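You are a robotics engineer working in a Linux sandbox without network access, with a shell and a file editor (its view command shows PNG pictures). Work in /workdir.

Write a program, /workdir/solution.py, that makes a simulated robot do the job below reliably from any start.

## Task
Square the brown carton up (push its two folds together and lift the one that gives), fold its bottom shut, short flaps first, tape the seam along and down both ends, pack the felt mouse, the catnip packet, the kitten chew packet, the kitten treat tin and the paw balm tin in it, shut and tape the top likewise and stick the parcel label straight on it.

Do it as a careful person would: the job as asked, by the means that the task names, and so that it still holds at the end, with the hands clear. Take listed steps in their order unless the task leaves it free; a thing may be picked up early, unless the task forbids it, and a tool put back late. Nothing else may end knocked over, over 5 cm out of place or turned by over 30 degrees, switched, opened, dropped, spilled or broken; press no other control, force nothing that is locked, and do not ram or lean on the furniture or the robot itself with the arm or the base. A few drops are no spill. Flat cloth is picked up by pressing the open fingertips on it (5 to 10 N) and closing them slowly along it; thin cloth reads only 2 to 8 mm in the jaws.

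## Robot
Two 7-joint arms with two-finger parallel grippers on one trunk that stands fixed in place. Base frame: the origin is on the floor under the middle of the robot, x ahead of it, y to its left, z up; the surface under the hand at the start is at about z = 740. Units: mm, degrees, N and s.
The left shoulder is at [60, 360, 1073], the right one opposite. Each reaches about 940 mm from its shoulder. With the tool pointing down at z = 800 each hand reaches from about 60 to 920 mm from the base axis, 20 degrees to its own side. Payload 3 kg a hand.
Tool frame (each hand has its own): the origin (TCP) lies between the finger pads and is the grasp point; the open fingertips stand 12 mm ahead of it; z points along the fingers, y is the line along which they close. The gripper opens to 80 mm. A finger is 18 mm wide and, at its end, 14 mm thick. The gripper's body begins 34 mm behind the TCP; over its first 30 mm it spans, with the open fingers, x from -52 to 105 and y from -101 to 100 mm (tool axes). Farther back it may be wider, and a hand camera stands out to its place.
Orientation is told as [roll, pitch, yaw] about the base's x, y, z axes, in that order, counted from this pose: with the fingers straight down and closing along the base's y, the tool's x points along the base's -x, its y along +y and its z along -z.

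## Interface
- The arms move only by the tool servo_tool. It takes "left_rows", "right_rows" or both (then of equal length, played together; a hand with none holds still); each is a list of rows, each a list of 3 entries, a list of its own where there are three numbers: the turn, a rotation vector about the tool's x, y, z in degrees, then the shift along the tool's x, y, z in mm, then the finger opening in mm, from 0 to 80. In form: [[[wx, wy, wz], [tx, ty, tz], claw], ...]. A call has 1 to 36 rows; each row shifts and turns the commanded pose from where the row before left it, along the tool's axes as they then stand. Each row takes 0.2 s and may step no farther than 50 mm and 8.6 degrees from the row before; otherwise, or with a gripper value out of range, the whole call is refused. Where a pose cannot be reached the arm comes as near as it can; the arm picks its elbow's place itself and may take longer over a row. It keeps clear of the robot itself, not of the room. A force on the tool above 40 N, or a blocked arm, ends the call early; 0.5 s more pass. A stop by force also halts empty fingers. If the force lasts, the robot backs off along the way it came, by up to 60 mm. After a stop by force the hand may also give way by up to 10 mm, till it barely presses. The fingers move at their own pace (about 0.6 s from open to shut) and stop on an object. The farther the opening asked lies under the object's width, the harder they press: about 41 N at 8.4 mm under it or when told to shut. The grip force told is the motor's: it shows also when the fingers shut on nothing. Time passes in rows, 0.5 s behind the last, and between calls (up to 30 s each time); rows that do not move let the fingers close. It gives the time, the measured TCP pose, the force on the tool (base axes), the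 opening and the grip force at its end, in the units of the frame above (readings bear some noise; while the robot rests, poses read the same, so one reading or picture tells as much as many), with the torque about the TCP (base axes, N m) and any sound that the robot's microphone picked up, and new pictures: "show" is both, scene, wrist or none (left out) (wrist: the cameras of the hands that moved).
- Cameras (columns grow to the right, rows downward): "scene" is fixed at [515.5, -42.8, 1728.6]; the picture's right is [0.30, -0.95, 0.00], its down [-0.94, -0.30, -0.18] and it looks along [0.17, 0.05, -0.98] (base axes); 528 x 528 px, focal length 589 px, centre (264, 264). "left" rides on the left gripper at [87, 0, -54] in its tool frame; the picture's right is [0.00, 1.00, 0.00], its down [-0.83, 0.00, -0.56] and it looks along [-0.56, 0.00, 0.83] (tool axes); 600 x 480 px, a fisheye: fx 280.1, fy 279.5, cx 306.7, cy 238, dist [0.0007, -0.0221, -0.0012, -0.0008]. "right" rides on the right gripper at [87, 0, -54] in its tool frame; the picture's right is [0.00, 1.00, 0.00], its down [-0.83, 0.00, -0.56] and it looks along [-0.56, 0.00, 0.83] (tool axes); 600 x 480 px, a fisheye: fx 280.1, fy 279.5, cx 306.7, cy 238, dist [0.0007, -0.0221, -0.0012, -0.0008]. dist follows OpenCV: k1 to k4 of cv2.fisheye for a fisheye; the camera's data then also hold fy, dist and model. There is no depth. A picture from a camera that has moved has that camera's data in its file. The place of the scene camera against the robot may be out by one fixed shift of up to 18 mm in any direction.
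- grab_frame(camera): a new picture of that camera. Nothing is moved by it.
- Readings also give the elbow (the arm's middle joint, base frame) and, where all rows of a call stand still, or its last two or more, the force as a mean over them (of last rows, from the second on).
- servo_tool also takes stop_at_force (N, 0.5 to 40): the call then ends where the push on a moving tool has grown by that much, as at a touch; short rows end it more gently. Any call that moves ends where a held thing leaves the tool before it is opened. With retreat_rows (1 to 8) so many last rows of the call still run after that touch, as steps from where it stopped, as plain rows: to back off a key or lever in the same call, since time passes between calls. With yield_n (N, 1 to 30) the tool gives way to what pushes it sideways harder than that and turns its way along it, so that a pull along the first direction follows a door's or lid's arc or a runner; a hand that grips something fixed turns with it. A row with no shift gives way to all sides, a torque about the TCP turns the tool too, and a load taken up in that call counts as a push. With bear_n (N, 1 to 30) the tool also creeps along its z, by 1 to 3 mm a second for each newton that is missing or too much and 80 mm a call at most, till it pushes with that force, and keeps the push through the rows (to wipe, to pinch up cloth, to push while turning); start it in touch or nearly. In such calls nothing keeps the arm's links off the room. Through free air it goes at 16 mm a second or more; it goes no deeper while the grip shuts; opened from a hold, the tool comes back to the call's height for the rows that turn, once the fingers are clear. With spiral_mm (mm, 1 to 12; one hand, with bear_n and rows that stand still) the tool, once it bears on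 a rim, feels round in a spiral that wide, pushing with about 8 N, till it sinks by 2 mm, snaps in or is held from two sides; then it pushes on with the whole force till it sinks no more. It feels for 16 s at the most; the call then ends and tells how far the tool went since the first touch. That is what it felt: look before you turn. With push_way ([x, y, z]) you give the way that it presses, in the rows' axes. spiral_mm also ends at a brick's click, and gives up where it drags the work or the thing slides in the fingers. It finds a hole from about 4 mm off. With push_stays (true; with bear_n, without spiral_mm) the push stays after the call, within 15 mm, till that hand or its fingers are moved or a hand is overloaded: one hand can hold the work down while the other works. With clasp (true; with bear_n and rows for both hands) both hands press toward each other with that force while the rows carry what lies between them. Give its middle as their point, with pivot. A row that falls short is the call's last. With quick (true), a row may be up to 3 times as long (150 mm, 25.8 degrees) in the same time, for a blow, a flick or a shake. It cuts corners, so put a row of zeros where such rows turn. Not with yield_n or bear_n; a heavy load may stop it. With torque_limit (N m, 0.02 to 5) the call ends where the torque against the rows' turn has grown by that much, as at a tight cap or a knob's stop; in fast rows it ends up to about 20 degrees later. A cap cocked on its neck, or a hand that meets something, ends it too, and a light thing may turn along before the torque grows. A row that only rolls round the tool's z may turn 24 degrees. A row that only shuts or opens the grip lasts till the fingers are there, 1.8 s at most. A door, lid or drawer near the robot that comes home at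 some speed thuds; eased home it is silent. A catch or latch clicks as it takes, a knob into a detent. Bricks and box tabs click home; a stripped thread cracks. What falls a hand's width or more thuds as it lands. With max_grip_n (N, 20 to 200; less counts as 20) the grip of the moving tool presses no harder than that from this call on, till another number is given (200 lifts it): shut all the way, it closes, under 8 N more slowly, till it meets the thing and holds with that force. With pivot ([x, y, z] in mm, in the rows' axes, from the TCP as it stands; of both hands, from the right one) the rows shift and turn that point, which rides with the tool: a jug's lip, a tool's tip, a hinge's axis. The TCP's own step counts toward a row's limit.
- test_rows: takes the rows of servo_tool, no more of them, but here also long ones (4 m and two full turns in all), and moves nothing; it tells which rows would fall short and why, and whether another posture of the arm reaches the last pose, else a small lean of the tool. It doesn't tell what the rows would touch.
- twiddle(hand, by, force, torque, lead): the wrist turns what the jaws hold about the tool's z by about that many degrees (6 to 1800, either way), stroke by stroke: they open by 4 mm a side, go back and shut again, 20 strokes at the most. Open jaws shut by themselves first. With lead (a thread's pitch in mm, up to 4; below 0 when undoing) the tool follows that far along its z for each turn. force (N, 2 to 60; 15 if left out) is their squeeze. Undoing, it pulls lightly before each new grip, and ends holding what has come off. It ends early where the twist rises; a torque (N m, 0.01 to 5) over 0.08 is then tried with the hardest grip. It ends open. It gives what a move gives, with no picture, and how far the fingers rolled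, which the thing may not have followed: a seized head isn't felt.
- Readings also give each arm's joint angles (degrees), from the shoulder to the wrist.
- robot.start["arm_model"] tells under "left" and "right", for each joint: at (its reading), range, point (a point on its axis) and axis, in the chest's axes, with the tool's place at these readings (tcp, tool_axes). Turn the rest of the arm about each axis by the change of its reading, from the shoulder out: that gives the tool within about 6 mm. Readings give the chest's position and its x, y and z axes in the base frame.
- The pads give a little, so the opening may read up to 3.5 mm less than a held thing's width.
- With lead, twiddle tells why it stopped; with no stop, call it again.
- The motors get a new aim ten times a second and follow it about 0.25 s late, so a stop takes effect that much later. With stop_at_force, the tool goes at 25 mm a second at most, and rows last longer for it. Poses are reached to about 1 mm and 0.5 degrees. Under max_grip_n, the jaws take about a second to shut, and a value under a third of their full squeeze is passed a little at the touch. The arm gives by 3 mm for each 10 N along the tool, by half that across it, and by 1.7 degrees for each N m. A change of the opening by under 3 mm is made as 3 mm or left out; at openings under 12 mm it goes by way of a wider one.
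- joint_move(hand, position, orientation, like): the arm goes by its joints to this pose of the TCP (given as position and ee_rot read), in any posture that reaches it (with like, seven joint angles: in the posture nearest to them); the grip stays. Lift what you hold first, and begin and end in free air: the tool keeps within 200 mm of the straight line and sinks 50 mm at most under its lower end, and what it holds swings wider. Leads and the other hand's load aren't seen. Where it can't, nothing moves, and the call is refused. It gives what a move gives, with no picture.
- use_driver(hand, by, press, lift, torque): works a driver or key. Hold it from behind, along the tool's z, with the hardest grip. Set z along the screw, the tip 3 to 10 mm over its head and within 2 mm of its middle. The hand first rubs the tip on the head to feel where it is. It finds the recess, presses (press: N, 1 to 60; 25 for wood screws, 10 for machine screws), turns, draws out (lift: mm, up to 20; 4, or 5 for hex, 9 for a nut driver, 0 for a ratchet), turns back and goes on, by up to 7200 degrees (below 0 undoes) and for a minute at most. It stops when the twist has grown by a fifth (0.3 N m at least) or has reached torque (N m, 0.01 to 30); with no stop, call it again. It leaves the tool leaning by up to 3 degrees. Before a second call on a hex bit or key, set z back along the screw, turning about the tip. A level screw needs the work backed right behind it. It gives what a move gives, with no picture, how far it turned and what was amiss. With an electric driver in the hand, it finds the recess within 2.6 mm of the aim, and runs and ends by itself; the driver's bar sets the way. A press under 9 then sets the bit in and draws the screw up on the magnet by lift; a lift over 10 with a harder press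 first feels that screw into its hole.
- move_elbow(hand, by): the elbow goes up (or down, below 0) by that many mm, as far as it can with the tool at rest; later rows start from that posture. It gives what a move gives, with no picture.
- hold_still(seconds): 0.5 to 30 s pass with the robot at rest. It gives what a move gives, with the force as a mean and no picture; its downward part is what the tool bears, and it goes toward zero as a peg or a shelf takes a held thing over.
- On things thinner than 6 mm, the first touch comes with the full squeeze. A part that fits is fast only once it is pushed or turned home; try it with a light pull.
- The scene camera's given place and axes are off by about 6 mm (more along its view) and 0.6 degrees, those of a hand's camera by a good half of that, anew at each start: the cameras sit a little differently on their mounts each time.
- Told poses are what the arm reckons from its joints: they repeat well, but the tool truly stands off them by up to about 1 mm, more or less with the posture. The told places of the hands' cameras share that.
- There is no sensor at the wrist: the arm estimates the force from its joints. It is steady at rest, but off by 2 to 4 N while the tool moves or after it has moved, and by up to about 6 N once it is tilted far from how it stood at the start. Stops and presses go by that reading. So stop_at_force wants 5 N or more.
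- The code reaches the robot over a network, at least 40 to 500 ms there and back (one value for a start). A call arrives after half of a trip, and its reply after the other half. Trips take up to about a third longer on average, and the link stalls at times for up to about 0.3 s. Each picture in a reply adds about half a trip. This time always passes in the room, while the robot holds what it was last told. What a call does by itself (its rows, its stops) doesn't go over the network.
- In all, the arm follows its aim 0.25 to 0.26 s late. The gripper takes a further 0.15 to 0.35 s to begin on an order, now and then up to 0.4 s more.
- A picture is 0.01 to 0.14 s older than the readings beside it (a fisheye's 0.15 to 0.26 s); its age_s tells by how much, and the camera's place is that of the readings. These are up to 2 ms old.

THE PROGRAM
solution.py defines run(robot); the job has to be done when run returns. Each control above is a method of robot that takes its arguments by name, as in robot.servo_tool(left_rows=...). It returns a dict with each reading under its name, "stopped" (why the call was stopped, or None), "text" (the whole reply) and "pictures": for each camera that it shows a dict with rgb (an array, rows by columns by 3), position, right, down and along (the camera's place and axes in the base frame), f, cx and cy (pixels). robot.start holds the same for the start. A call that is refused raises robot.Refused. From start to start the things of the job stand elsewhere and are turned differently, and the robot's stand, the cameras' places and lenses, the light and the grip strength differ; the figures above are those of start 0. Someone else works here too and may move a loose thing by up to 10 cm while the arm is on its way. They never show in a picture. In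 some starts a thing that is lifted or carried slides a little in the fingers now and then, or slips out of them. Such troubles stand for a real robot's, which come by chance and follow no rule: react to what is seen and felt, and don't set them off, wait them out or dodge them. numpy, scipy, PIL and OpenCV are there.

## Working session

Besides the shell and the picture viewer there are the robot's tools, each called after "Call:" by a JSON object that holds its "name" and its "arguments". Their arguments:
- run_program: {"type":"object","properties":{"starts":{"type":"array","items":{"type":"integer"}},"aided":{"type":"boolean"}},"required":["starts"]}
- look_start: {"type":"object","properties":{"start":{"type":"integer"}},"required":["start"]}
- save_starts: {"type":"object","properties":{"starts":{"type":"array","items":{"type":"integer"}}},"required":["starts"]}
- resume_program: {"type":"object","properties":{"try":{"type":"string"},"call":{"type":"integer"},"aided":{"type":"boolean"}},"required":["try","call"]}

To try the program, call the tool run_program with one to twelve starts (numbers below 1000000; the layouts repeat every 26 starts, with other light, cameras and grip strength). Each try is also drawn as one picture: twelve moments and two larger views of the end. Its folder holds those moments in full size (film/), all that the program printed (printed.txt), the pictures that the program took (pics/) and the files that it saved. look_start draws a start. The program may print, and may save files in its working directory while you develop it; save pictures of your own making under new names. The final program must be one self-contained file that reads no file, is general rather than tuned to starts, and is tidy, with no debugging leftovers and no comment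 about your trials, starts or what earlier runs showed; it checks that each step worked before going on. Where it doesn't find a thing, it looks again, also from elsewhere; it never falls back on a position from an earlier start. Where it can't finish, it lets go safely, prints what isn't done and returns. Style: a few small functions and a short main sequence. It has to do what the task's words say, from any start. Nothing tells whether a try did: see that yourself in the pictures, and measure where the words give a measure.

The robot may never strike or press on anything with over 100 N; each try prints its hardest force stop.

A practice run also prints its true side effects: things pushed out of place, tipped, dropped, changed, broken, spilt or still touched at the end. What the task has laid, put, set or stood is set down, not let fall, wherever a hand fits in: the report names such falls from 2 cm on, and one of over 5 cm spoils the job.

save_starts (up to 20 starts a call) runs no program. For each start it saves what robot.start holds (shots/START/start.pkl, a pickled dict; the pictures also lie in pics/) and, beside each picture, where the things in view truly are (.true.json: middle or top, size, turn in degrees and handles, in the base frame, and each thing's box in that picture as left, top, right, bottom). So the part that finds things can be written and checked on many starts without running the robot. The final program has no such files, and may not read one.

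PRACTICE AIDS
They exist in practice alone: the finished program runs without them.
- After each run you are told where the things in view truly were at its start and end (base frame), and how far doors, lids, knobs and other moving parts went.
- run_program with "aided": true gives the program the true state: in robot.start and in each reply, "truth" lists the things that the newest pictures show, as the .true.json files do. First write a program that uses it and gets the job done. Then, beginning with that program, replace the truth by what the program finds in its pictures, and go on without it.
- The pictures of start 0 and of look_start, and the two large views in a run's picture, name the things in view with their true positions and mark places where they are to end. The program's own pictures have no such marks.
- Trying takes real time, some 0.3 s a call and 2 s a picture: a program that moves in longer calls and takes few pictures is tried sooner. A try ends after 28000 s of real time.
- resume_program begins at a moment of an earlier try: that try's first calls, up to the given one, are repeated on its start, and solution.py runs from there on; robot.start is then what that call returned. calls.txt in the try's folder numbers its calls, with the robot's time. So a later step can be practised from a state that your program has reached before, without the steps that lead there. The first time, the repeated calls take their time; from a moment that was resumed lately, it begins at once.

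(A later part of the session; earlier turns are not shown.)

```bash
cd /workdir && cat src/c_carton.py
```

```text
# The carton. A standing carton's frame lies in the middle of its upper opening, level with the long flaps' creases.
# Its flaps come in the order near, far, right, left, and their angles count inward.
CARD, FLAP, HALF_L, HALF_W, DEEP = 3.6, 86.5, 111.8, 86.8, 91.0
RIM_BOTTOM_UP, RIM_UPRIGHT = 916.5, 832.5
OPEN, SHUT = (0, 0, 0, -30), (90, 90, 90, 90)
PART_SHUT = ((55, 0, 0, -30), (55, 55, 0, -30), (87, 84, 42, -30), (88, 88, 52, 50))
PLACE = level(581, -115, 0, -20)
BEYOND_CARTON = hand((170, -30, 120))
POSTURE = {'down': (0, 10, 0, 110, 0, 60, 0), 'left ahead': (78, 38, -23, 113, -111, 64, 68),
           'right across': (-3, 22, 17, 114, 80, 75, 54), 'left clasp': (10, 40, 5, 110, 85, 85, -143),
           'right clasp': (0, 25, 0, 145, 100, 75, -165), 'left upright': (70, 30, -12, 125, -115, 75, -12),
           'left label': (-60, 25, 65, 150, -135, 27, 25), 'right gun': (-19, 20, 15, 105, -5, 55, -5)}
Carton = namedtuple('Carton', 'frame skew flaps')
Tube = namedtuple('Tube', 'wall rise')


def left_wall(skew):
    return shift(85 * sin(skew), 85 * cos(skew))


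def carton_model(box, skew, upper=(0, 0, 0, 0), lower=0):
    walls = (shift(-110) @ turn(Z, -90 - skew), shift(110) @ turn(Z, 90 - skew), inverse(left_wall(skew)), left_wall(skew) @ turn(Z, 180))
    blocks = []
    for wall, half, high, angle in zip(walls, (85, 85, 110, 110), (41.5, 41.5, 45.5, 45.5), upper):
        middle = box @ wall @ shift(0, -CARD / 2, -DEEP / 2)
        blocks.append((middle, (half, CARD / 2, high)))
        for end, bend in ((1, angle), (-1, 180 - lower)):
            blocks.append((middle @ shift(z=end * high) @ turn(X, -bend) @ shift(z=FLAP / 2), (half - 2.5, CARD / 2, FLAP / 2)))
    return solid(*blocks)


def on_long_wall(x, y, yaw, skew):
    """The frame of the carton that lies on a long wall, whose middle is at x, y."""
    return level(x, y, TABLE + CARD, yaw) @ frame(axes=np.column_stack([-Y, Z, -X])) @ left_wall(skew) @ shift(z=DEEP / 2)


def on_end_wall(x, y, yaw, skew):
    return level(x, y, TABLE + 110 + CARD, yaw) @ turn(Y, -90) @ turn(Z, skew)


def tube_model(x, y, yaw, skew):
    return carton_model(on_long_wall(x, y, yaw, skew), skew)


def left_flap_tip(box, skew, yaw):
    return level(*apply(box @ left_wall(skew), (0, CARD / 2, FLAP)), yaw)


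def spot(pose):
    return (*pose[:2, 3], heading(pose))


def is_at(box, goal):
    return np.linalg.norm((goal - box)[:2, 3]) < 8 and abs(heading(goal) - heading(box)) < 2


def see_tube(arms, near=None):
    """The lying carton: the frame of its lower long wall and the angle by which its short walls have risen."""
    def finder(views):
        found = (None, 0)
        if near:
            guesses = around((*spot(near.wall), 90 - near.rise), CORNERS * (6, 6, 2))
            found = best_fit(views, tube_model, guesses, (8, 8, 3, min(7, near.rise / 4)))
        for rise, sure in ((near.rise if near else 2, 0.14), *((rise, 0.125) for rise in (2, 10, 22, 38, 55, 72))):
            if found[1] < sure:
                guesses = grid(range(560, 840, 50), range(-200, 130, 50), (-20, -2, 16, 34), (90 - rise,))
                found = max(found, best_fit(views, tube_model, guesses, (22, 22, 7, min(7, rise / 4))), key=lambda found: found[1])
                print('   tube search', rise, found)  # DEV
        QUALITY[0] = found[1]  # DEV
        return found[0] if found[1] > 0.12 else None

    x, y, yaw, skew = find(arms, 'lying carton', finder, HANDS)
    return Tube(level(x, y, TABLE, yaw), 90 - skew)


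def see_box(arms, box, flaps, free, busy=(), skew=None):
    """The standing carton, which is thought to be near `box`, with its flaps as in `flaps` or in one of its rows."""
    upright = box[2, 3] < RIM_BOTTOM_UP - 1

    def model(x, y, yaw, skew, *flaps):
        return carton_model(level(x, y, box[2, 3], yaw), skew, flaps, 90 * upright)

    guesses = [(*spot(box), (-2 if upright else 2) if skew is None else skew, *row) for row in np.atleast_2d(flaps)]
    spread = (8, 8, 3, 1.5 if skew is None else 4) + (2 if flaps is SHUT else 7,) * 4
    found = find(arms, 'carton', lambda views: locate(views, model, guesses, spread, 0.13, not busy), free, busy)
    return Carton(level(*found[:2], box[2, 3], found[2]), found[3], found[4:])


def confirm_box(arms, box, flaps, free):
    """A look from a poorer place only counts if the carton has clearly moved."""
    seen = see_box(arms, box, flaps, free).frame
    return seen if np.linalg.norm((seen - box)[:2, 3]) > 7 or abs(heading(seen) - heading(box)) > 4 else box


def fold_fingers(wall, left, right, squeeze, lean_left, lean_right):
    """The hands at the two folds, which have risen by the angles `left` and `right` about the crease between them."""
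    crease, poses = wall @ shift(0, -110, CARD), {}
    for h, side, length, rise, lean, tip in (('left', 1, 220, left, lean_left, 10.6), ('right', -1, 170, right, lean_right, 9.6)):
        fold = length * (side * Y * cos(rise) + Z * sin(rise)) - side * squeeze * Y
        poses[h] = crease @ hand(fold, -Z * cos(lean) - side * Y * sin(lean), side * Y, (-9 - CARD * sin(max(left, right)), 0, tip))
    return poses


def first_touch(tube, squeeze):
    """The numbers for the fingers on the carton as it lies. The left ones lean out, so that they push at the crease itself."""
    return 0, max(0, tube.rise - 2), squeeze, max(4, tube.rise - 44), min(0, tube.rise - 17)


def lack_of_room(tube, blocks):
    """The shift of the lying carton that lets the hands get at both its folds."""
    outlines = [hand_outline(pose, 50) for pose in fold_fingers(tube.wall, *first_touch(tube, -4)).values()]
    corners = apply(tube.wall, grid((-132, 132), (110, -110 - 170 * cos(tube.rise)), (CARD,)))

    def cost(way):
        tight = np.interp([gap(outline + way, blocks) for outline in outlines], (2, 5, 10), (30, 4, 0)).sum()
        return tight + np.linalg.norm(way) / 12 + max(0, -gap(corners + way, blocks)) / 3

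    print('   room', [round(gap(outline, blocks)) for outline in outlines], round(gap(corners, blocks)))  # DEV
    if gap(np.vstack(outlines), blocks) > 2.5:
        return 0 * X
    return min(grid(range(-72, 73, 8), range(-90, 91, 3), (0,)), key=cost)


def draw_aside(arms, tube, way):
    """The nearer hand presses on the carton's upper crease and slides it."""
    rise = max(0, tube.rise - 2)
    crease = tube.wall @ shift(0, 110 - 170 * cos(rise), 2 * CARD + 170 * sin(rise))
    h, other, side = ('left', 'right', 1) if crease[1, 3] > -40 else ('right', 'left', -1)
    arms.go(**{other: hand((680, crease[1, 3] - 300 * side, 1020), -Z, -side * Y)})
    arms.go(**{h: [(crease @ hand(z * Z, -Z, side * Y, TIP), 50) for z in (130, 20)]})
    arms.touch(h, 45, 3)
    arms.nudge(3, **{h: way + 4 * unit(way)})
    arms.nudge(**{h: 130 * Z})


def reach_folds(arms, tube, blocks):
    """Hover over the carton's folds, once there is room at both."""
    for _ in range(6):
        way = lack_of_room(tube, blocks)
        print('   way', way)  # DEV
        if way.any():
            draw_aside(arms, tube, way)
        expected = Tube(frame(way) @ tube.wall, tube.rise)
        arms.go(**{h: (shift(z=130) @ pose, 50) for h, pose in fold_fingers(expected.wall, 0, tube.rise, -8, -15, -15).items()})
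        tube = see_tube(arms, expected)
        if np.linalg.norm((tube.wall - expected.wall)[:3, 3]) < 12 and not lack_of_room(tube, blocks).any():
            return tube
    raise Trouble("the fingers find no room at the carton's folds")


def seat_fingers(arms, h, tube):
    """Feel a hand down into the gap beside its fold."""
    for slack in (4, 1.5, 7, -1):
        pose = fold_fingers(tube.wall, *first_touch(tube, -slack))[h]
        arms.go(15, **{h: shift(z=15) @ pose})
        arms.move(1.5, feel=6, **{h: pose})
        show(arms, 'seat %.1f' % slack, (h,))  # DEV
        if (arms.pose(h) - pose)[2, 3] < 2:
            return
    raise Trouble("the fingers do not get down beside the carton's fold")


def bend_creases(arms, tube, goal):
    """Push the two folds together, lift the one that gives and bend the creases past square, as they spring back."""
    arms.go(25, **{h: shift(z=50) @ pose for h, pose in fold_fingers(tube.wall, *first_touch(tube, -4)).items()})
    for h in HANDS:
        seat_fingers(arms, h, tube)
    # Each key holds its rows, how far the carton has been drawn to its goal, and the numbers for the fingers.
    keys = ((0, 0, 0, 0, -2, 4, -15), (7, 0, 0, 0, 11, 4, -15), (10, 0, 0, 4, 12, 4, -10), (6, 0, 0, 10, 10, 4, -3), (7, 0, 0, 20, 8, 4, 0),
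            (8, 0.4, 2, 35, 7, 4, 0), (10, 1, 2, 50, 4, 5, 0), (10, 1, 25, 60, 2, 15, 5), (12, 1, 58, 62, 1, 18, 15), (8, 1, 66, 72, 1, 28, 24),
            (3, 1, 66, 72, 1, 28, 24), (8, 1, 58, 62, 0, 18, 15), (8, 1, 32, 74, 0, 30, 15), (8, 1, 12, 86, 0, 36, 15))
    states = np.vstack([np.linspace(a[1:], b[1:], b[0] + 1)[1:] for a, b in zip(keys, keys[1:])])
    poses = [fold_fingers(between(tube.wall, goal, state[0]), *np.maximum(state[1:], first_touch(tube, -2))) for state in states]
    arms.move(**{h: [pose[h] for pose in poses] for h in HANDS})
    arms.nudge(2, left=12 * Y + 4 * Z, right=2 * Z - 3 * Y)
    arms.nudge(left=20 * Y + 120 * Z)
    arms.nudge(4, right=5 * Z - 40 * Y)
    arms.nudge(right=120 * Z - 100 * Y)


def square_up(arms, work):
    arms.go(left=hand((680, 130, 1020), -Z, Y), right=hand((680, -200, 1020), -Z, -Y))
    work.tube = see_tube(arms)
    if work.tube.rise < 60:
        goal = level(660, min(-105, work.label[1, 3] - 395), TABLE, 0)
        bend_creases(arms, reach_folds(arms, work.tube, work.blocks), goal)
        arms.go(left=(hand((600, 40, 1060)), 80), right=(hand((640, -340, 1060)), 80))
        work.tube = see_tube(arms, Tube(goal, 73))
    if work.tube.rise < 60:
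        raise Trouble('the carton does not stay square')


def pinch_flap(arms, grip, posture, approach, squeeze):
    arms.jump('left', frame(approach) @ grip, POSTURE[posture])
    arms.go(left=[(shift(-75, 0, approach[2] / 3) @ grip, 70), shift(-60) @ grip])
    arms.move(15, left=grip)
    if not 1 < arms.jaws('left', 0, grip=squeeze) < 7:
        raise Trouble('the flap is not in the fingers')


def stand_on_end(arms, grip, rim, camera, skew):
    """Tip the carton up by the pinched flap and set it down at its place."""
    way = []
    for part in np.linspace(0, 1, 16)[1:]:
        height = TABLE + (rim + 63.5 - TABLE) * sin(90 * part) + (grip[2, 3] - TABLE) * cos(90 * part) + min(130 * part, 25)
        way.append(shift(*grip[:2, 3] + part * ((650, -40) - grip[:2, 3]), height) @ turn(Y, 90 * part) @ frame(axes=grip[:3, :3]))
    arms.move(left=way)
    show(arms, 'up', q=True)  # DEV
    goal = PLACE @ turn(Z, 0.4 * (skew - np.clip(skew, -2.3, 2.3))) @ shift(z=rim)
    held = goal @ left_wall(skew) @ hand((0, CARD / 2, 72), -Z, camera)
    arms.move(angle=7, left=shift(z=28) @ held, right=(goal @ hand((30, -240, 200), -Z, -Y), 0))
    for last in (False, False, True):
        arms.move(10, left=held)
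        arms.touch('left', 25)
        carton = see_box(arms, goal, (0, 0, 0, 0), ('right',), ('left',), skew)
        if last or is_at(carton.frame, goal):
            return carton
        arms.nudge(5, left=14 * Z)
        held = between(carton.frame, goal, 0.75) @ inverse(carton.frame) @ arms.aim['left']


def splay_flap(arms, carton):
    """Bend the pinched left flap outward, while the right hand holds the carton down."""
    crease = carton.frame @ left_wall(carton.skew) @ shift(y=CARD / 2)
    steady = carton.frame @ inverse(left_wall(carton.skew)) @ hand((25, -CARD / 2, FLAP), -Z, -Y, TIP)
    pinched = inverse(crease) @ arms.aim['left']
    arms.go(right=[shift(z=z) @ steady for z in (70, 10)])
    arms.touch('right', 20, 2)
    show(arms, 'down %s' % pinched[:3, 3])  # DEV
    arms.move(left=[crease @ turn(X, -bend) @ pinched for bend in (*np.linspace(0, 65, 13), 65, *np.linspace(65, 35, 5))])
    arms.jaws('left', 30)
    arms.move(left=arms.aim['left'] @ shift(z=-70))
    arms.go(right=[shift(z=50) @ steady, crease @ hand((15, -420, 190), -Z, -Y)])
    return carton._replace(flaps=OPEN)


def stand_bottom_up(arms, work):
    """Take the lying carton by its upper flap and stand it on its top flaps."""
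    arms.go(left=(hand((600, 40, 1060)), 80), right=(hand((640, -340, 1060)), 80))
    wall, rise = see_tube(arms, work.tube)
    grip = left_flap_tip(on_long_wall(*spot(wall), 90 - rise), 90 - rise, heading(wall)) @ hand((25, 0, 0), X, Y)
    pinch_flap(arms, grip, 'left ahead', (-50, 60, 110), 40)
    carton = stand_on_end(arms, grip, RIM_BOTTOM_UP, -X, 91 - rise)
    work.carton = splay_flap(arms, carton)


def lay_on_end_wall(arms, work):
    """Clasp the bottom-up carton between the hands and lay it on its far wall, with its opening toward the robot."""
    def clasp(part, slack=0.0, rise=0.0):
        angle = 90 * part
        height = TABLE + 175.6 * sin(angle) + 158 * cos(angle) + min(150 * part, 12, 150 - 150 * part) + rise
        middle = level(*(start[:2, 3] + part * ((715, -120) - start[:2, 3])), height, heading(start) * (1 - part)) @ turn(Y, angle)
        return {h: middle @ hand(side * (HALF_W + CARD / 2 + slack) * Y, -side * Y, -Z, TIP) for h, side in zip(HANDS, (1, -1))}

    arms.travel('left', work.carton.frame @ hand((0, 250, 170), -Z, Y))
    arms.travel('right', work.carton.frame @ hand((100, -200, 170), -Z, -Y))
    start = confirm_box(arms, work.carton.frame, SHUT, HANDS) @ shift(-62, 0, -18.5)
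    for h, opening in zip(HANDS, (0, 50)):
        arms.jump(h, clasp(0, 60, 170)[h], POSTURE[h + ' clasp'])
        arms.go(**{h: (clasp(0, 40, 60)[h], opening)})
    arms.go(**clasp(0, 12))
    arms.move(3, **clasp(0, -5))
    show(arms, 'clasp')  # DEV
    poses = [clasp(0, -5, 4)] + [clasp(part, -5, 4) for part in np.linspace(0, 1, 21)[1:]]
    arms.move(15, **{h: [pose[h] for pose in poses] for h in HANDS})
    arms.move(2, **clasp(1, -5, -2))
    show(arms, 'down')  # DEV
    arms.move(3, **clasp(1, 10, -2))
    arms.go(**{h: [clasp(1, 50, 20)[h], clasp(1, 70, 200)[h]] for h in HANDS})
    arms.jump('right', hand((680, -400, 1100)), POSTURE['down'])


def stand_upright(arms, work):
    """Take the lying carton by its left flap and stand it on its bottom."""
    def model(x, y, yaw, skew):
        return carton_model(on_end_wall(x, y, yaw, skew), skew, lower=90)

    arms.go(left=hand((560, 50, 1120)))
    x, y, yaw, skew = find(arms, 'carton on its end', lambda views: locate(views, model, [(643, -119, 0, -2)], (10, 8, 3, 1.5), 0.16), ('left',))
    grip = left_flap_tip(on_end_wall(x, y, yaw, skew), skew, yaw) @ hand((25, 0, 0), X, Z)
    pinch_flap(arms, grip, 'left upright', (-90, 40, 170), 200)
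    work.carton = splay_flap(arms, stand_on_end(arms, grip, RIM_UPRIGHT, X, -2.3))


def flap_edge(crease, inward, angle, reach=FLAP):
    """A point on the outer face of a flap that is folded in by `angle`."""
    return crease + reach * (Z * cos(angle) + inward * sin(angle)) + CARD / 2 * (Z * sin(angle) - inward * cos(angle))


def press_and_roll(first, last):
    """Pairs of flap angle and depth of pressing: the pads bear on the flap's edge and take it over by friction."""
    first = first * (abs(first) > 5)
    angles = [a for a in (3, 6, 10, 15, 21, 28, 35, 45, 55, 65, 75, 85, 95, 104, 112) if first < a <= last]
    depths = np.interp([first] + angles, (0, 14, 30, 50), (5, 4.5, 2, 0.5))
    return [(first, depths[0] - short) for short in (25, 13, 7, 4, 2, 0)] + list(zip(angles, depths[1:]))


def fold_short_flap(arms, h, carton):
    """The left hand takes the near flap, the right hand the far one."""
    end, camera = (-1, Y) if h == 'left' else (1, Y * cos(32) - X * sin(32))

    def fingers(angle, depth):
        point = flap_edge(end * HALF_L * X - 4 * Z, -end * X, angle, FLAP - depth) + 3 * end * X
        return box @ hand(point + Z * 15 * np.tan(np.radians(max(0, angle - 90))), -Z, camera, TIP)

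    arms.travel(h, carton.frame @ hand((30 * end, 5 - 5 * end, 160), -Z, camera), 0)
    box, skew, flaps = see_box(arms, carton.frame, carton.flaps, (h,), skew=carton.skew)
    start = flaps[HANDS.index(h)]
    if start < 42:
        keys = press_and_roll(start, 112)
        arms.go(**{h: fingers(keys[0][0], -35)})
        arms.move(**{h: [fingers(*key) for key in keys] + [fingers(112, 0.5)] * 2
                     + [fingers(angle, 0) for angle in (95, 78, 62)] + [shift(z=z) @ fingers(55, 0) for z in (5, 40, 75)]})
        flaps[HANDS.index(h)] = 55
    arms.go(**{h: box @ (hand((-60, 300, 180), -Z, Y) if h == 'left' else hand((45, -200, 200)))})
    return Carton(box, None, flaps)


def fold_right_flap(arms, box, start):
    """The left hand holds both short flaps down till the right long flap has come over them."""
    def on_edge(angle, depth):
        dip = max(0, angle - 35)
        point = flap_edge(45 * X - HALF_W * Y, Y, angle, FLAP - depth)
        return box @ hand(point, Y * cos(dip) - Z * sin(dip), Z, (-9, 0, 0))

    hold, keys = box @ hand((0, 14, -4.2), -Z, Y, TIP), press_and_roll(start, 35)
    arms.go(left=(shift(z=80) @ hold, 80), right=(on_edge(keys[0][0], -40), 0))
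    arms.move(left=[(shift(z=z) @ hold, np.interp(z, (0, 12, 40), (62, 64, 80))) for z in np.linspace(72, 0, 10)])
    arms.move(right=[on_edge(*key) for key in keys])
    arms.move(left=[hold @ shift(out, 0, -up) for up, out in ((10, 0), (25, 3), (45, 8), (70, 15), (100, 25), (130, 40))])
    arms.move(left=box @ hand((-75, 100, 170)), right=[on_edge(48, 0.5)])
    arms.move(right=[on_edge(angle, 0.5) for angle in (56, 64, 72, 80, 80, 80)]
              + [on_edge(angle, -1) for angle in (72, 64, 56, 48, 40)] + [on_edge(30, -12), on_edge(15, -20)])


def shut_long_flaps(arms, carton):
    """The right hand lays its flap down; the left one brings the other over and stays, holding the seam."""
    def on_face(angle):
        return box @ hand(flap_edge(90 * X - HALF_W * Y, Y, angle, 55), Y * sin(35) - Z * cos(35), Z, BACK_EDGE)

    def astride(angle):
        crease = HALF_W * Y - 82 * X
        point = flap_edge(crease, -Y, angle, 62) if angle > 0 else crease + 62 * Z + (CARD / 2 - FLAP * sin(angle)) * Y
        return box @ hand(point - 25 * Y, -Z, -X, TIP)

    box = carton.frame
    arms.move(right=[along(box, 0, -25, 25) @ on_face(35)] + [on_face(a) for a in (25, 35, 45, 55, 65, 75, 83, 88, 91, 94)])
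    box = see_box(arms, box, (90, 90, 89, carton.flaps[3]), ('left',)).frame
    arms.go(left=(shift(z=45) @ astride(-45), 50))
    arms.move(15, left=[astride(angle) for angle in np.linspace(-45, 90, 19)])
    arms.nudge(2, left=-4 * Z)
    show(arms, 'shut')  # DEV
    arms.move(right=[along(box, 0, -out, up) @ on_face(94) for out, up in ((20, 40), (150, 140))])
    arms.go(right=box @ BEYOND_CARTON)
    box, _, flaps = see_box(arms, box, (SHUT, (90, 90, 55, 88), (90, 90, 88, 50), (90, 90, 55, -30)), ('right',), ('left',))
    if min(flaps[2:]) < 75:
        raise Trouble('the long flaps are not held shut')
    return box


def shut_flaps(arms, carton):
    """Fold in the flaps that are still open, the short ones first."""
    for h in HANDS:
        carton = fold_short_flap(arms, h, carton)
    arms.jump('right', carton.frame @ hand((45, -230, 160), Y, Z), POSTURE['right across'])
    arms.go(left=(carton.frame @ hand((0, 14, 150), -Z, Y), 80))
    carton = see_box(arms, carton.frame, carton.flaps, ('left',))
    if carton.flaps[2] < 25:
        if min(carton.flaps[:2]) < 42:
            raise Trouble('a short flap does not stay folded')
        fold_right_flap(arms, carton.frame, carton.flaps[2])
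        carton = see_box(arms, carton.frame, (87, 84, 38, carton.flaps[3]), ('left',))
    else:
        arms.go(left=carton.frame @ hand((-75, 100, 170)))
    if carton.flaps[2] < 25:
        raise Trouble('a long flap does not stay folded')
    return shut_long_flaps(arms, carton)


def taping_place(view, rim):
    """Where the hand with the tape gun has room behind the carton: nearer than usual if the white leaflet leans there."""
    table = np.median(view.tone[100:400, 150:450] @ (-1, 0, 1))
    for back in range(45, 0, -3):
        foot = apply(PLACE, (388 - 0.36 * (rim - TABLE) - back, -25, TABLE)) + grid((0,), (0, 8, 16, 24), (0,))
        if (sample(view.tone, view.project(foot)) @ (-1, 0, 1)).max() > table + 0.25:
            return PLACE @ shift(-back, 0, rim)
    return PLACE @ shift(z=rim)


def slide_to_place(arms, box):
    """The right hand joins the left on the shut flaps, and together they slide the carton to where it is taped."""
    goal = taping_place(look(arms, 'right'), box[2, 3])
    print('   goal', spot(goal))  # DEV
    for _ in range(2):
        if not is_at(box, goal):
            press = box @ hand((100, -38, -2.5), -Z * cos(8) - X * sin(8), -X, BACK_EDGE)
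            arms.go(right=[(shift(z=z) @ press, 50) for z in (50, 14)])
            arms.move(2, right=press)
            show(arms, 'both', q=True)  # DEV
            arms.move(4, angle=1, **{h: goal @ inverse(box) @ arms.aim[h] for h in HANDS})
            show(arms, 'slid')  # DEV
            arms.go(right=[shift(z=40) @ arms.aim['right'], goal @ BEYOND_CARTON])
            box = see_box(arms, goal, SHUT, ('right',), ('left',)).frame
    return box
```

```bash
cd /workdir && cat src/d_tape.py src/f_label.py; cat g1.py; cat g2.py; cat t_z.py; cat rs.py
```

```text
# The tape gun. Its frame lies in its roller: x toward the nose, y toward the roll.
GUN_GRIP = hand((-186, 33.5, -9), X * sin(12) - Z * cos(12), -X)
GUN_WEIGHT, GIVE = 3.0, 0.3
BLUE = (112, 150)
GUN_ASIDE = PLACE @ shift(-20, -200, 1010) @ turn(Y, 90) @ turn(X, 90) @ GUN_GRIP
OVER_GUN = hand((700, -430, 1000))


def gun_model(x, y, yaw):
    gun = level(x, y, 779, yaw)
    edges, blocks = solid((gun @ shift(-229.5, 34.5), (64, 10, 13)))
    return np.vstack([edges, ring(gun @ shift(-102.5, 59, 24), 55), ring(gun @ shift(-102.5, 59, 25), 37.5), ring(gun @ shift(2.5, 1, 26), 12)]), blocks


def see_gun(arms):
    def finder(views):
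        hubs = [patch for patch in views[0].patches(BLUE, 0.72, 803) if 55 < patch[4] <= patch[3] < 95]
        guesses = [spot(level(*hub[:2], 0, yaw) @ shift(105, -58)) for hub in hubs[:2] for yaw in range(-60, 61, 10)]
        found, quality = best_fit(views, gun_model, guesses, (5, 7, 4)) if guesses else (None, 0)
        QUALITY[0] = quality  # DEV
        return level(*found[:2], 779, found[2]) if quality > 0.2 else None

    return find(arms, 'tape gun', finder, ('right',))


def take_gun(arms):
    arms.jump('right', OVER_GUN, POSTURE['right gun'])
    arms.jaws('right', 55)
    gun = home_in(see_gun(arms), lambda gun: arms.go(right=shift(z=110) @ gun @ GUN_GRIP), lambda: see_gun(arms))
    arms.go(right=shift(z=50) @ gun @ GUN_GRIP)
    arms.move(15, right=gun @ GUN_GRIP)
    if not 18 < arms.jaws('right', 0, grip=200) < 26:
        raise Trouble('the tape gun is not in the fingers')
    arms.nudge(10, right=60 * Z)
    arms.nudge(right=230 * Z)


def put_gun_back(arms, gun):
    grip = gun @ GUN_GRIP
    show(arms, 'gun away', ('right',), q=True)  # DEV
    try:
        arms.move(right=shift(z=280) @ grip)
    except Trouble:
        with suppress(Trouble):
            arms.nudge(20, right=(1220 - arms.aim['right'][2, 3]) * Z)
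        arms.jump('right', shift(z=380) @ grip, POSTURE['down'])
    show(arms, 'gun over', ('right',), q=True)  # DEV
    arms.move(20, right=shift(z=25) @ grip)
    arms.move(3, feel=7, right=shift(z=-2) @ grip)
    arms.jaws('right', 55)
    arms.nudge(right=150 * Z)


def tape_seam(arms, box):
    """Start on the far wall, roll along the seam and down the near wall, and tear the tape off. Gives the carton's new frame."""
    end = HALF_L + CARD / 2

    def roller(x, z, pitch, y=0):
        return box @ shift(x, y, CARD / 2 + z) @ turn(Y, 90 - pitch) @ turn(X, 90) @ GUN_GRIP

    def to(*keys, step=5):
        """Lead the roller through the keys, and tell by how much it is held back from the last."""
        arms.heard = ''
        arms.move(step, right=[roller(*key) for key in keys])
        back = (inverse(box) @ (arms.pose('right') - arms.aim['right']) @ inverse(GUN_GRIP))[:3, 3]
        print('  roller', np.array(keys[-1]), back, 'F', arms.force('right'), arms.last['right_moment'], 'w', arms.width('right'), arms.heard[6:], np.round(arms.last['right_joint angles']).astype(int))  # DEV
        return back

    def roll_on_top(stops, z):
        for x in stops:
            to((x, z, 0), step=8)
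            push = (arms.force('right')[2] + GUN_WEIGHT + (arms.pose('right') - arms.aim['right'])[2, 3] / GIVE) / 2
            z += np.clip((11 - push) * -GIVE, -3.5, 2)
        return z

    def roll_on_wall(side, pitch, z, last):
        """Press till the arm gives or the gun begins to prise the jaws open, and keep that up while rolling."""
        x, width = end + 18, arms.width('right')
        free = to((side * x, z, pitch))[0]
        while side * (last - z) > 0:
            back = side * (to((side * x, z, pitch), step=4)[0] - free)
            firm = back > 2.8 or arms.width('right') > width + 0.5
            x, z = x - np.clip(3.8 - back, 0, 1 if firm else 2.5), z + side * (7 if firm else 0.5)
            if x < end - 8:
                raise Trouble("the roller does not meet the carton's end")
        to((side * x, last, pitch), step=4)
        return x

    arms.go(right=[roller(150, 90, 0), roller(138, -5, -25), roller(133, -38, -46)])
    x = roll_on_wall(1, -46, -38, -9)
    to((x + 4, 0, -46), (x + 3, 11, -46), (end, 17, -40), (end - 6, 17, -5))
    z = roll_on_top([end - 10] * 3 + [70], 11)
    to((64, z + 7, 0))
    way = (628 - box[0, 3]) / box[0, 0] * box[:3, 0]
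    arms.nudge(4, left=way + 3 * unit(way), right=way)  # The gun can only get at the near end farther off.
    box = frame(way) @ box
    print('   expected', spot(box)); peek(arms, 'shifted', ('left',))  # DEV
    z = roll_on_top([56, 32], z)
    arms.nudge(10, left=30 * Z)
    arms.go(left=[box @ hand((-60, 110, 70)), box @ hand((30, 230, 110), -Z, Y)])
    top = roll_on_top([-10, -60, -end + 6], z)
    to((-end + 2, top + 6, 10), (-end - 8, top + 5, 30), (-end - 18, 10, 52), (-end - 22, -2, 52), (-end - 22, -14, 52))
    hold = box @ hand((35, 0, CARD / 2), -Z, Y, TIP)
    arms.go(left=[shift(z=45) @ hold, shift(z=8) @ hold])
    arms.touch('left', 20, 4.5)
    show(arms, 'hold')  # DEV
    roll_on_wall(-1, 52, -15, -42)
    to((-end - 35, -42, 52), (-end - 48, -10, 40, -25), (-end - 48, 35, 15, -105), step=25)
    arms.nudge(20, left=50 * Z)
    arms.go(left=box @ hand((30, 230, 110), -Z, Y))
    arms.go(right=roller(-60, 90, 0, -180))
    return box


def bare_places(arms, box):
    """Look at both ends of the carton; gives its frame and the parts of the seam that have no tape."""
    def taped(view, points, aside):
        tone = [sample(view.tone, view.project(apply(box, points + y * Y))) for y in (-aside, aside, -55, 55)]
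        yellow = [part[:, 1] - part[:, 2] for part in tone]
        print('    tape', np.minimum(*yellow[:2]) - np.minimum(*yellow[2:]) * 1)  # DEV
        return (np.minimum(*yellow[:2]) - np.minimum(*yellow[2:]) > 0.2).all()

    arms.travel('left', box @ hand((-110, 0, 70), -Z, -X), 80)
    arms.travel('right', box @ hand((110, 0, 70), -Z, X), 80)
    box, bare = see_box(arms, box, SHUT, HANDS).frame, []
    for h, end, name in (('left', -1, 'near'), ('right', 1, 'far')):
        view = look(arms, h)
        if not taped(view, grid(end * np.arange(0, 101, 20), (0,), (CARD / 2,)), 9):
            bare.append('the %s half of the seam' % name)
        if not taped(view, grid((end * (HALF_L + CARD / 2),), (0,), (-12, -22, -32)), 5):
            bare.append('the %s end' % name)
    return box, bare


def shut_and_tape(arms, work):
    carton, work.carton = work.carton, work.carton._replace(flaps=(OPEN, *PART_SHUT, SHUT))
    box = slide_to_place(arms, shut_flaps(arms, carton))
    work.carton = work.carton._replace(frame=box, skew=None)
    take_gun(arms)
    box = tape_seam(arms, box)
    put_gun_back(arms, work.gun)
    box, bare = bare_places(arms, box)
    work.carton = work.carton._replace(frame=box)
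    if bare:
        raise Trouble('there is no tape on ' + ' and '.join(bare))


# The label. Its frame lies in its middle, x toward the end that is not overhanging.
LABEL_HALF, LABEL_ROW = 57.0, -43.0
SLOPE = X * cos(50) - Z * sin(50)
OVER_FEEDER = hand((600, 290, 1000))
LABEL_FACE = grid(range(-15, 51, 5), range(-30, 31, 10), (0,))


def feeder_model(x, y, yaw):
    label = level(x, y, 825, yaw)
    return solid((label, (LABEL_HALF, 38, 0.01)), (label @ shift(32, 0, -39), (53, 60, 36)))


def see_label(arms):
    def finder(views):
        found = locate(views, feeder_model, [(600, 290, 0)], (20, 20, 5), 0.35)
        label = None if found is None else level(*found[:2], 825, found[2])
        return label if label is not None and views[0].pale(apply(label, LABEL_FACE)) else None

    return find(arms, 'label', finder, ('left',))


def take_label(arms, label):
    """Pinch the end that overhangs the feeder and peel the label off."""
    pinch = label @ hand((9 - LABEL_HALF, 0, 10), SLOPE, Y)
    arms.jump('left', shift(-30, 0, 120) @ pinch, POSTURE['left label'])
    arms.go(left=(along(label, -40, 0, 20) @ pinch, 40))
    arms.go(step=8, left=along(label, -40) @ pinch)
    if arms.move(5, feel=8, left=pinch):
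        raise Trouble('the hand met something on its way to the label')
    arms.move(left=[(pinch, 12)] * 3 + [(shift(z=3) @ pinch, 0)] * 3, grip=200)
    arms.jaws('left', 0)
    show(arms, 'pinch', ('left',))  # DEV
    for x, z in ((8, 22), (15, 40), (45, 95)):
        with suppress(Trouble):  # The jaws shut only as the label bends into them, which the robot may take for a loss.
            arms.move(6, left=along(label, x, 0, z) @ pinch)
    arms.go(left=shift(z=150) @ pinch)
    if look(arms, 'left').pale(apply(label, LABEL_FACE)):
        raise Trouble('the label has not come off its feeder')


def stick_label(arms, box):
    """Lay the hanging label on the front flap from its far end, hold it there while the fingers come off the glue, and press it on."""
    def held(angle, chord=99, rise=0):
        return box @ hand((LABEL_HALF + 5 - chord * cos(angle), LABEL_ROW + 1, CARD / 2 + rise + chord * sin(angle)), SLOPE, Y, TIP)

    def presser(x, z, lean=0):
        return box @ hand((x, LABEL_ROW, CARD / 2 + z), -Z * cos(lean) - X * sin(lean), X, (9, 0, 12))

    arms.go(left=[held(61, 102, 70), held(61, 102, 15)])
    arms.move(3, left=held(61, 102, -2))
    arms.move(5, left=[held(angle) for angle in (55, 48, 40, 32, 25, 18, 12)])
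    arms.travel('right', box @ hand((130, -130, 130), -Z, X), 44)
    arms.go(right=[presser(90, 60, 25), presser(50, 8, 25)])
    arms.touch('right', 20, 2)
    depth = (arms.aim['right'] - presser(50, 0, 25))[2, 3]
    show(arms, 'held %.1f' % depth, q=True)  # DEV
    arms.jaws('left', 14)
    arms.move(3, left=along(box, -30) @ arms.aim['left'])
    arms.go(left=[along(box, -30, y, z) @ arms.aim['left'] for y, z in ((0, 60), (330, 150))])
    arms.nudge(right=15 * Z)
    arms.move(6, right=[presser(x, z) for x in np.linspace(58, -40, 7) for z in (8, 8, 3, depth, depth, depth, 8, 8)])
    show(arms, 'dabbed', q=True)  # DEV
    arms.go(right=box @ hand((60, -43, 130), -Z, X))


def check_label(arms, box):
    def model(x, y, yaw):
        return solid((level(x, y, box[2, 3] + CARD, yaw), (LABEL_HALF, 38, 0.01)))

    label = find(arms, 'label on the carton', lambda views: locate(views, model, [spot(box @ shift(y=LABEL_ROW))], (10, 10, 4), 0.35), ('right',))
    x, y, yaw = spot(inverse(see_box(arms, box, SHUT, ('right',)).frame) @ level(*label[:2], 0, label[2]))
    print('   label at', x, y, yaw)  # DEV
    if abs(yaw) > 6 or np.hypot(x, y - LABEL_ROW) > 25:
        raise Trouble('the label sits askew on the carton')


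def label_box(arms, work):
    arms.travel('right', hand((680, -400, 1000), -Z, -Y), 80)
    arms.travel('left', OVER_FEEDER, 80)
    take_label(arms, see_label(arms))
    arms.travel('right', work.carton.frame @ hand((110, -20, 110), -Z, X))
    box = confirm_box(arms, work.carton.frame, SHUT, ('right',))
    arms.travel('right', hand((680, -400, 1000), -Z, -Y))
    stick_label(arms, box)
    peek(arms, 'labelled', ('right',))  # DEV
    check_label(arms, box)


from ev import *
QUALITY=[0]; FITS=[]
for f in ('c_carton','e_pack'): exec(open('src/%s.py'%f).read())
G={g.name:g for g in GOODS}
def cases(pat,names=G):
    for f in sorted(glob.glob(pat)):
        d=pickle.load(open(f,'rb'))
        if d['tag'] in names and d['tag'] in d['truth'] and 'left' in d['pics']:
            d=lp(f); t=d['truth'][d['tag']]; s=int(f.split('start')[1].split('/')[0])%26
            label=level(633,247,825,0) if s in (5,8,9,16,17,22) else level(583,297,825,0)
            yield f[5:8]+'_'+f.split('start')[1].split('/')[0]+':'+str(int(f.split('/v')[1][:3])),View(d['pics']['left'],d['poses']['left'],d['offset']['left']),G[d['tag']],t,label,d
if __name__=='__main__':
  for n,v,g,t,label,d in cases('runs/090*/v*_tin.pkl'):
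    if t['centre'][2] in (764,754): continue
    p=v.patches(g.hues,0.32,750+19)
    print(n,t['centre'],t['yaw'],t.get('tilt'),'patch',[np.array(q)-(*t['centre'][:2],0,0,0) for q in p[:1]],'fit',None if d['found'] is None else d['found']-(*t['centre'][:2],0))
from g1 import *
import sys
ims=[]
for a in sys.argv[1:]:
    r,k=a.split(':')
    for n,v,g,t,label,d in cases('runs/%s/v%03d_*.pkl'%(r.replace('_','_start'),int(k))):
        x,y=np.clip(v.project(np.array(t['centre'])).astype(int),70,(530,410)); im=cv2.resize(v.lens['rgb'][y-70:y+70,x-70:x+70,::-1],None,fx=1.6,fy=1.6,interpolation=cv2.INTER_CUBIC)
        cv2.putText(im,n,(4,14),0,0.45,(0,0,0),1); ims.append(im)
while len(ims)%6: ims.append(ims[0]*0)
cv2.imwrite('v/a.png',np.vstack([np.hstack(ims[i:i+6]) for i in range(0,len(ims),6)]))
def pack(good, arms, work):
    for z in (830, 860, 830, 890, 860, 920, 890, 950, 920, 980, 950, 980):
        blocks = things_about(arms, [], work.label) + carton_blocks(work.carton.frame) + [goods_board(shift(z=-2) @ work.label)]
        seen = pick(arms, good, work.label, blocks)
        arms.travel('left', shift(770, 210, 985) @ turn(Z, 150) @ turn(Y, 12) @ hand((0, 0, 0), -Z, X))
        arms.go(left=shift(z=z - 985) @ arms.aim['left'])
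        arms.jaws('left', arms.width('left') + 5)
        out = []
        for s in (0.5, 1, 3, 0):
            r = arms.call('grab_frame', camera='left'); out += [(np.array(e['centre']) - (770, 210, 750)).astype(int) for e in r['truth'] if e['name'] == good.name]
            if s: arms.call('hold_still', seconds=s)
        print('drop', z, seen.height, *out, loud=True)
#!/usr/bin/env python3
# rs.py run count [extra.py] -> solution.py that goes on from that step's checkpoint
import sys,base64,os
d=open('runs/%s/ck%s.pkl'%(sys.argv[1].replace('_','_start'),sys.argv[2]),'rb').read()
s=open('src/z_main.py').read()
s=s.replace("    while steps and insist","""    import base64; name, state, arms.camera_offset, arms.claw = pickle.loads(base64.b64decode(%r))
    vars(work).update(state)
    if 'carton' in state: work.carton = Carton(*state['carton'])
    if 'tube' in state: work.tube = Tube(*state['tube'])
    steps = steps[[n for n, _ in steps].index(name):][:%s]
    while steps and insist"""%(base64.b64encode(d),os.environ.get('N','99')))
if len(sys.argv)>3: s+='\n'+open(sys.argv[3]).read()
open('t_x.py','w').write(s); os.system('sh b.sh t_x.py')
```

```bash
cd /workdir && cat ev.py; cat lp.py; python3 g1.py; ls runs | tail -20; grep -l leant runs/087*/log.txt; grep -h leant runs/087*/log.txt
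```

```text
import sys
for f in ('a_base','b_eyes'): exec(open('src/%s.py'%f).read())
from lp import *
import vis, time
np.set_printoptions(precision=1, suppress=True, linewidth=200)
def draw(view, model, numbers, crop=None, sc=1, col=(0,255,0), im=None):
    if im is None: im=cv2.resize(view.lens['rgb'],None,fx=sc,fy=sc,interpolation=cv2.INTER_CUBIC)
    edges,blocks=model(*numbers)
    for a,b in edges:
        P=a+np.linspace(0,1,int(np.linalg.norm(b-a)/(4/sc))+2)[:,None]*(b-a)
        for p in view.project(P)[view.sees(P,blocks)]:
            x,y=((p+.5)*sc-.5).round().astype(int); im[y:y+1+(sc<1.5),x:x+1+(sc<1.5)]=col
    if crop: im=im[int(crop[1]*sc):int(crop[3]*sc),int(crop[0]*sc):int(crop[2]*sc)]
    return im
CARD, FLAP, HALF_L, HALF_W, DEEP = 3.6, 86.5, 111.8, 86.8, 91.0
def calib(V):
    r=[fit([v],lambda *n:(apply(v.tool,pads(*n)[0]),()),(0,0,0),(5,5,5)) for v in V]
    return max(r,key=lambda a:a[1])[0]
def tbox(T):
    """true x, y, yaw, skew, rim, flaps of a standing carton"""
    c=T['brown carton']; yaw=(c['yaw']+90)%180-90; F=level(*c['centre'],yaw)
    W={k.split()[2]:apply(inverse(F),e['centre']) for k,e in T.items() if k.endswith('wall')}
    if 'back' in W: sk=np.degrees(np.arcsin(W['back'][0]/170)); 
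    elif W: w=next(iter(W.values())); sk=np.degrees(np.arcsin((w[0]-np.sign(w[0])*111.8)/85))
    else: sk=0
    mid=apply(F,(85*sin(sk),85*cos(sk)+1.8,0))
    return np.array([*mid[:2],yaw,sk]),c['centre'][2]+45.5
def tflaps(T):
    return {''.join(w[0] for w in k.split()[2:4]):int(e['now']) for k,e in T.items() if k.endswith('flap') and 'now' in e}
import pickle, cv2, numpy as np, glob
def lp(f):
    d = pickle.load(open(f, 'rb'))
    for k, p in d['pics'].items():
        p['rgb'] = cv2.imdecode(p['rgb'], 1)
    return d
090_46:11 [757.0, 199.0, 771.0] -64.0 88 patch [array([ -3.9,  -2.9, -59. ,  44.2,  22. ])] fit [ -2.   -0.4 -62.1]
090_46:12 [757.0, 199.0, 771.0] -64.0 88 patch [array([ -4.8,  -5.4, -63.4,  49.2,  21.5])] fit [-28.   -9.9 -66.8]
090_46:13 [757.0, 199.0, 771.0] -64.0 88 patch [array([ -6.3,  -3.1, -65. ,  49.3,  21.3])] fit None
090_46:14 [757.0, 199.0, 771.0] -64.0 88 patch [array([ -5.1,  -3.1, -60.3,  48.6,  22.1])] fit [  2.4  -6.5 -61.4]
090_46:15 [757.0, 199.0, 771.0] -64.0 88 patch [array([ -5.3,  -4.7, -65.2,  47.5,  21. ])] fit [-27.9 -10.8 -67.1]
090_46:16 [757.0, 199.0, 771.0] -64.0 88 patch [array([ -6.7,  -2.9, -65. ,  48.6,  21.9])] fit None
090_46:17 [757.0, 199.0, 771.0] -64.0 88 patch [array([ -4.6,  -1.8, -63.4,  48.3,  21.5])] fit [  0.1  -1.7 -60.7]
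090_46:19 [757.0, 199.0, 771.0] -64.0 88 patch [array([ -1.4,  -2.6, -60.3,  42.2,  22.6])] fit [  0.1   1.4 -61.5]
090_46:20 [757.0, 199.0, 771.0] -64.0 88 patch [array([ -4.8,  -5.4, -63.4,  49.2,  21.5])] fit [-28.3 -10.2 -68.6]
090_46:21 [757.0, 199.0, 771.0] -64.0 88 patch [array([ -6.1,  -3. , -65.2,  49.4,  21. ])] fit [-11.8   1.3 -66.5]
090_46:22 [757.0, 199.0, 771.0] -64.0 88 patch [array([ -5.4,  -4.2, -63.4,  51.9,  21.5])] fit [-27.7  -9.5 -67.8]
090_46:23 [757.0, 199.0, 771.0] -64.0 88 patch [array([ -5.8,  -5.4, -63.4,  50.1,  21.5])] fit [-26.7 -14.6 -68.4]
090_46:25 [759.0, 196.0, 770.0] -65.0 88 patch [array([ -1.8,  -3.4, -63.4,  42.9,  22.4])] fit [ -0.6  -1.1 -62.6]
090_46:26 [759.0, 196.0, 770.0] -65.0 88 patch [array([ -5.4,  -5.2, -63.4,  50.1,  21.5])] fit [-22.7 -23.7 -68.1]
090_46:27 [759.0, 196.0, 770.0] -65.0 88 patch [array([ -4. ,  -6. , -63.4,  49.2,  21.5])] fit [  3.4 -10.5 -63.7]
090_46:28 [759.0, 196.0, 770.0] -65.0 88 patch [array([ -6. ,  -4. , -63.4,  49.2,  21.5])] fit None
090_46:29 [759.0, 196.0, 770.0] -65.0 88 patch [array([ -5.6,  -0.8, -63.4,  45.6,  21.5])] fit [  1.1  -4.9 -62.1]
090_46:30 [769.0, 211.0, 771.0] -30.0 88 patch [array([ -2.4,  -4.8, -26.6,  43.8,  22.4])] fit [  5.1  -4.4 -30.6]
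090_46:31 [769.0, 211.0, 771.0] -30.0 88 patch [array([ -3. ,  -8.4, -35.5,  49.5,  22.3])] fit [  0.8 -14.3 -36.1]
090_46:51 [774.0, 233.0, 771.0] 176.0 88 patch [array([ 1.,  4.,  0., 42., 22.])] fit None
090_46:52 [774.0, 233.0, 771.0] 176.0 88 patch [array([ 1.,  7.,  0., 46., 20.])] fit [ 2.  -0.5 -4.4]
090_46:53 [774.0, 233.0, 771.0] 176.0 88 patch [array([  2.3,   0.2, -14. ,  49.5,  37.4])] fit [ 1.3 -1.2 -7.3]
090_46:54 [774.0, 233.0, 771.0] 176.0 88 patch [array([-2.4,  7.9, -8.1, 50.3, 20.9])] fit None
090_46:55 [774.0, 233.0, 771.0] 176.0 88 patch [array([-1.8,  7.8, -6.3, 44.4, 20.5])] fit [-12.5  13.   -7.1]
090_46:56 [774.0, 233.0, 771.0] 176.0 88 patch [array([-1.9,  6.8, -5.7, 48.8, 20.7])] fit None
090_46:57 [774.0, 233.0, 771.0] 176.0 88 patch [array([-1.9,  7. , -7.1, 44.9, 20.8])] fit [ 12.6  28.1 -12.3]
090_46:58 [774.0, 233.0, 771.0] 176.0 88 patch [array([-3.1,  5.3, -5.7, 50.7, 21.5])] fit None
090_46:59 [774.0, 233.0, 771.0] 176.0 88 patch [array([-1.6,  6.4, -6.3, 44.2, 21.4])] fit [-1.  29.4 -6.3]
090_46:61 [774.0, 233.0, 771.0] 176.0 88 patch [array([ 2.,  4.,  0., 44., 22.])] fit None
090_46:62 [774.0, 233.0, 771.0] 176.0 88 patch [array([ 1.,  5.,  0., 46., 24.])] fit [ 1.4 -1.  -0.1]
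090_46:63 [774.0, 233.0, 771.0] 176.0 88 patch [array([  1.9,   1.8, -14. ,  49. ,  34.4])] fit [-6.2  2.5 -7.2]
090_46:64 [774.0, 233.0, 771.0] 176.0 88 patch [array([-2.1,  7.2, -6.3, 52.3, 21.2])] fit [-11.   11.   -4.3]
090_46:75 [756.0, 227.0, 771.0] 40.0 88 patch [array([-3.7,  2.3, 37.9, 42.8, 27.7])] fit [ -5.3 -20.2 132.6]
090_46:76 [756.0, 227.0, 771.0] 40.0 88 patch [array([ -0.5,  -0.5, -45. ,  43.8,  42.4])] fit [-1.4 -0.4 44.7]
090_46:77 [756.0, 227.0, 771.0] 40.0 88 patch [array([-7.7,  1.8, 42. , 52.3, 22.9])] fit [ 13.4 -12.8  44. ]
090_46:78 [756.0, 227.0, 771.0] 40.0 88 patch [array([-8.6,  3.7, 38.7, 51.8, 22.5])] fit None
090_46:79 [756.0, 227.0, 771.0] 40.0 88 patch [array([-7.2,  4.2, 41.2, 45.7, 22.2])] fit [15.2 -8.3 42.4]
080_start49
081_start49
082_start49
083_start29
083_start42
083_start50
083_start51
084_start50
084_start51
085_start50
086_start51
087_start29
087_start42
087_start46
087_start49
087_start50
087_start52
088_start46
089_start46
090_start46
```

```bash
cd /workdir && python3 g2.py 090_46:11 090_46:12 090_46:13 090_46:30 090_46:31 090_46:51 090_46:53 090_46:54 090_46:63 090_46:75 090_46:76 090_46:77 090_46:1 090_46:2 090_46:3 090_46:4 090_46:5 090_46:6; ls runs/087_start29/*.pkl | tail -20; ls runs/087_start46/v*.pkl | tail
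```

```text
runs/087_start29/v059_tin.pkl
runs/087_start29/v060_failed.pkl
runs/087_start29/v061_carton.pkl
runs/087_start29/v062_tin.pkl
runs/087_start29/v063_tin.pkl
runs/087_start29/v064_tin.pkl
runs/087_start29/v065_tin.pkl
runs/087_start29/v066_failed.pkl
runs/087_start29/v067_carton.pkl
runs/087_start29/v068_tin.pkl
runs/087_start29/v069_tin.pkl
runs/087_start29/v070_tin.pkl
runs/087_start29/v071_tin.pkl
runs/087_start29/v072_failed.pkl
runs/087_start29/v073_carton.pkl
runs/087_start29/v074_tin.pkl
runs/087_start29/v075_tin.pkl
runs/087_start29/v076_tin.pkl
runs/087_start29/v077_tin.pkl
runs/087_start29/v078_failed.pkl
runs/087_start46/v060_tin.pkl
runs/087_start46/v061_tin.pkl
runs/087_start46/v062_tin.pkl
runs/087_start46/v063_failed.pkl
runs/087_start46/v064_carton.pkl
runs/087_start46/v065_tin.pkl
runs/087_start46/v066_tin.pkl
runs/087_start46/v067_tin.pkl
runs/087_start46/v068_tin.pkl
runs/087_start46/v069_failed.pkl
```

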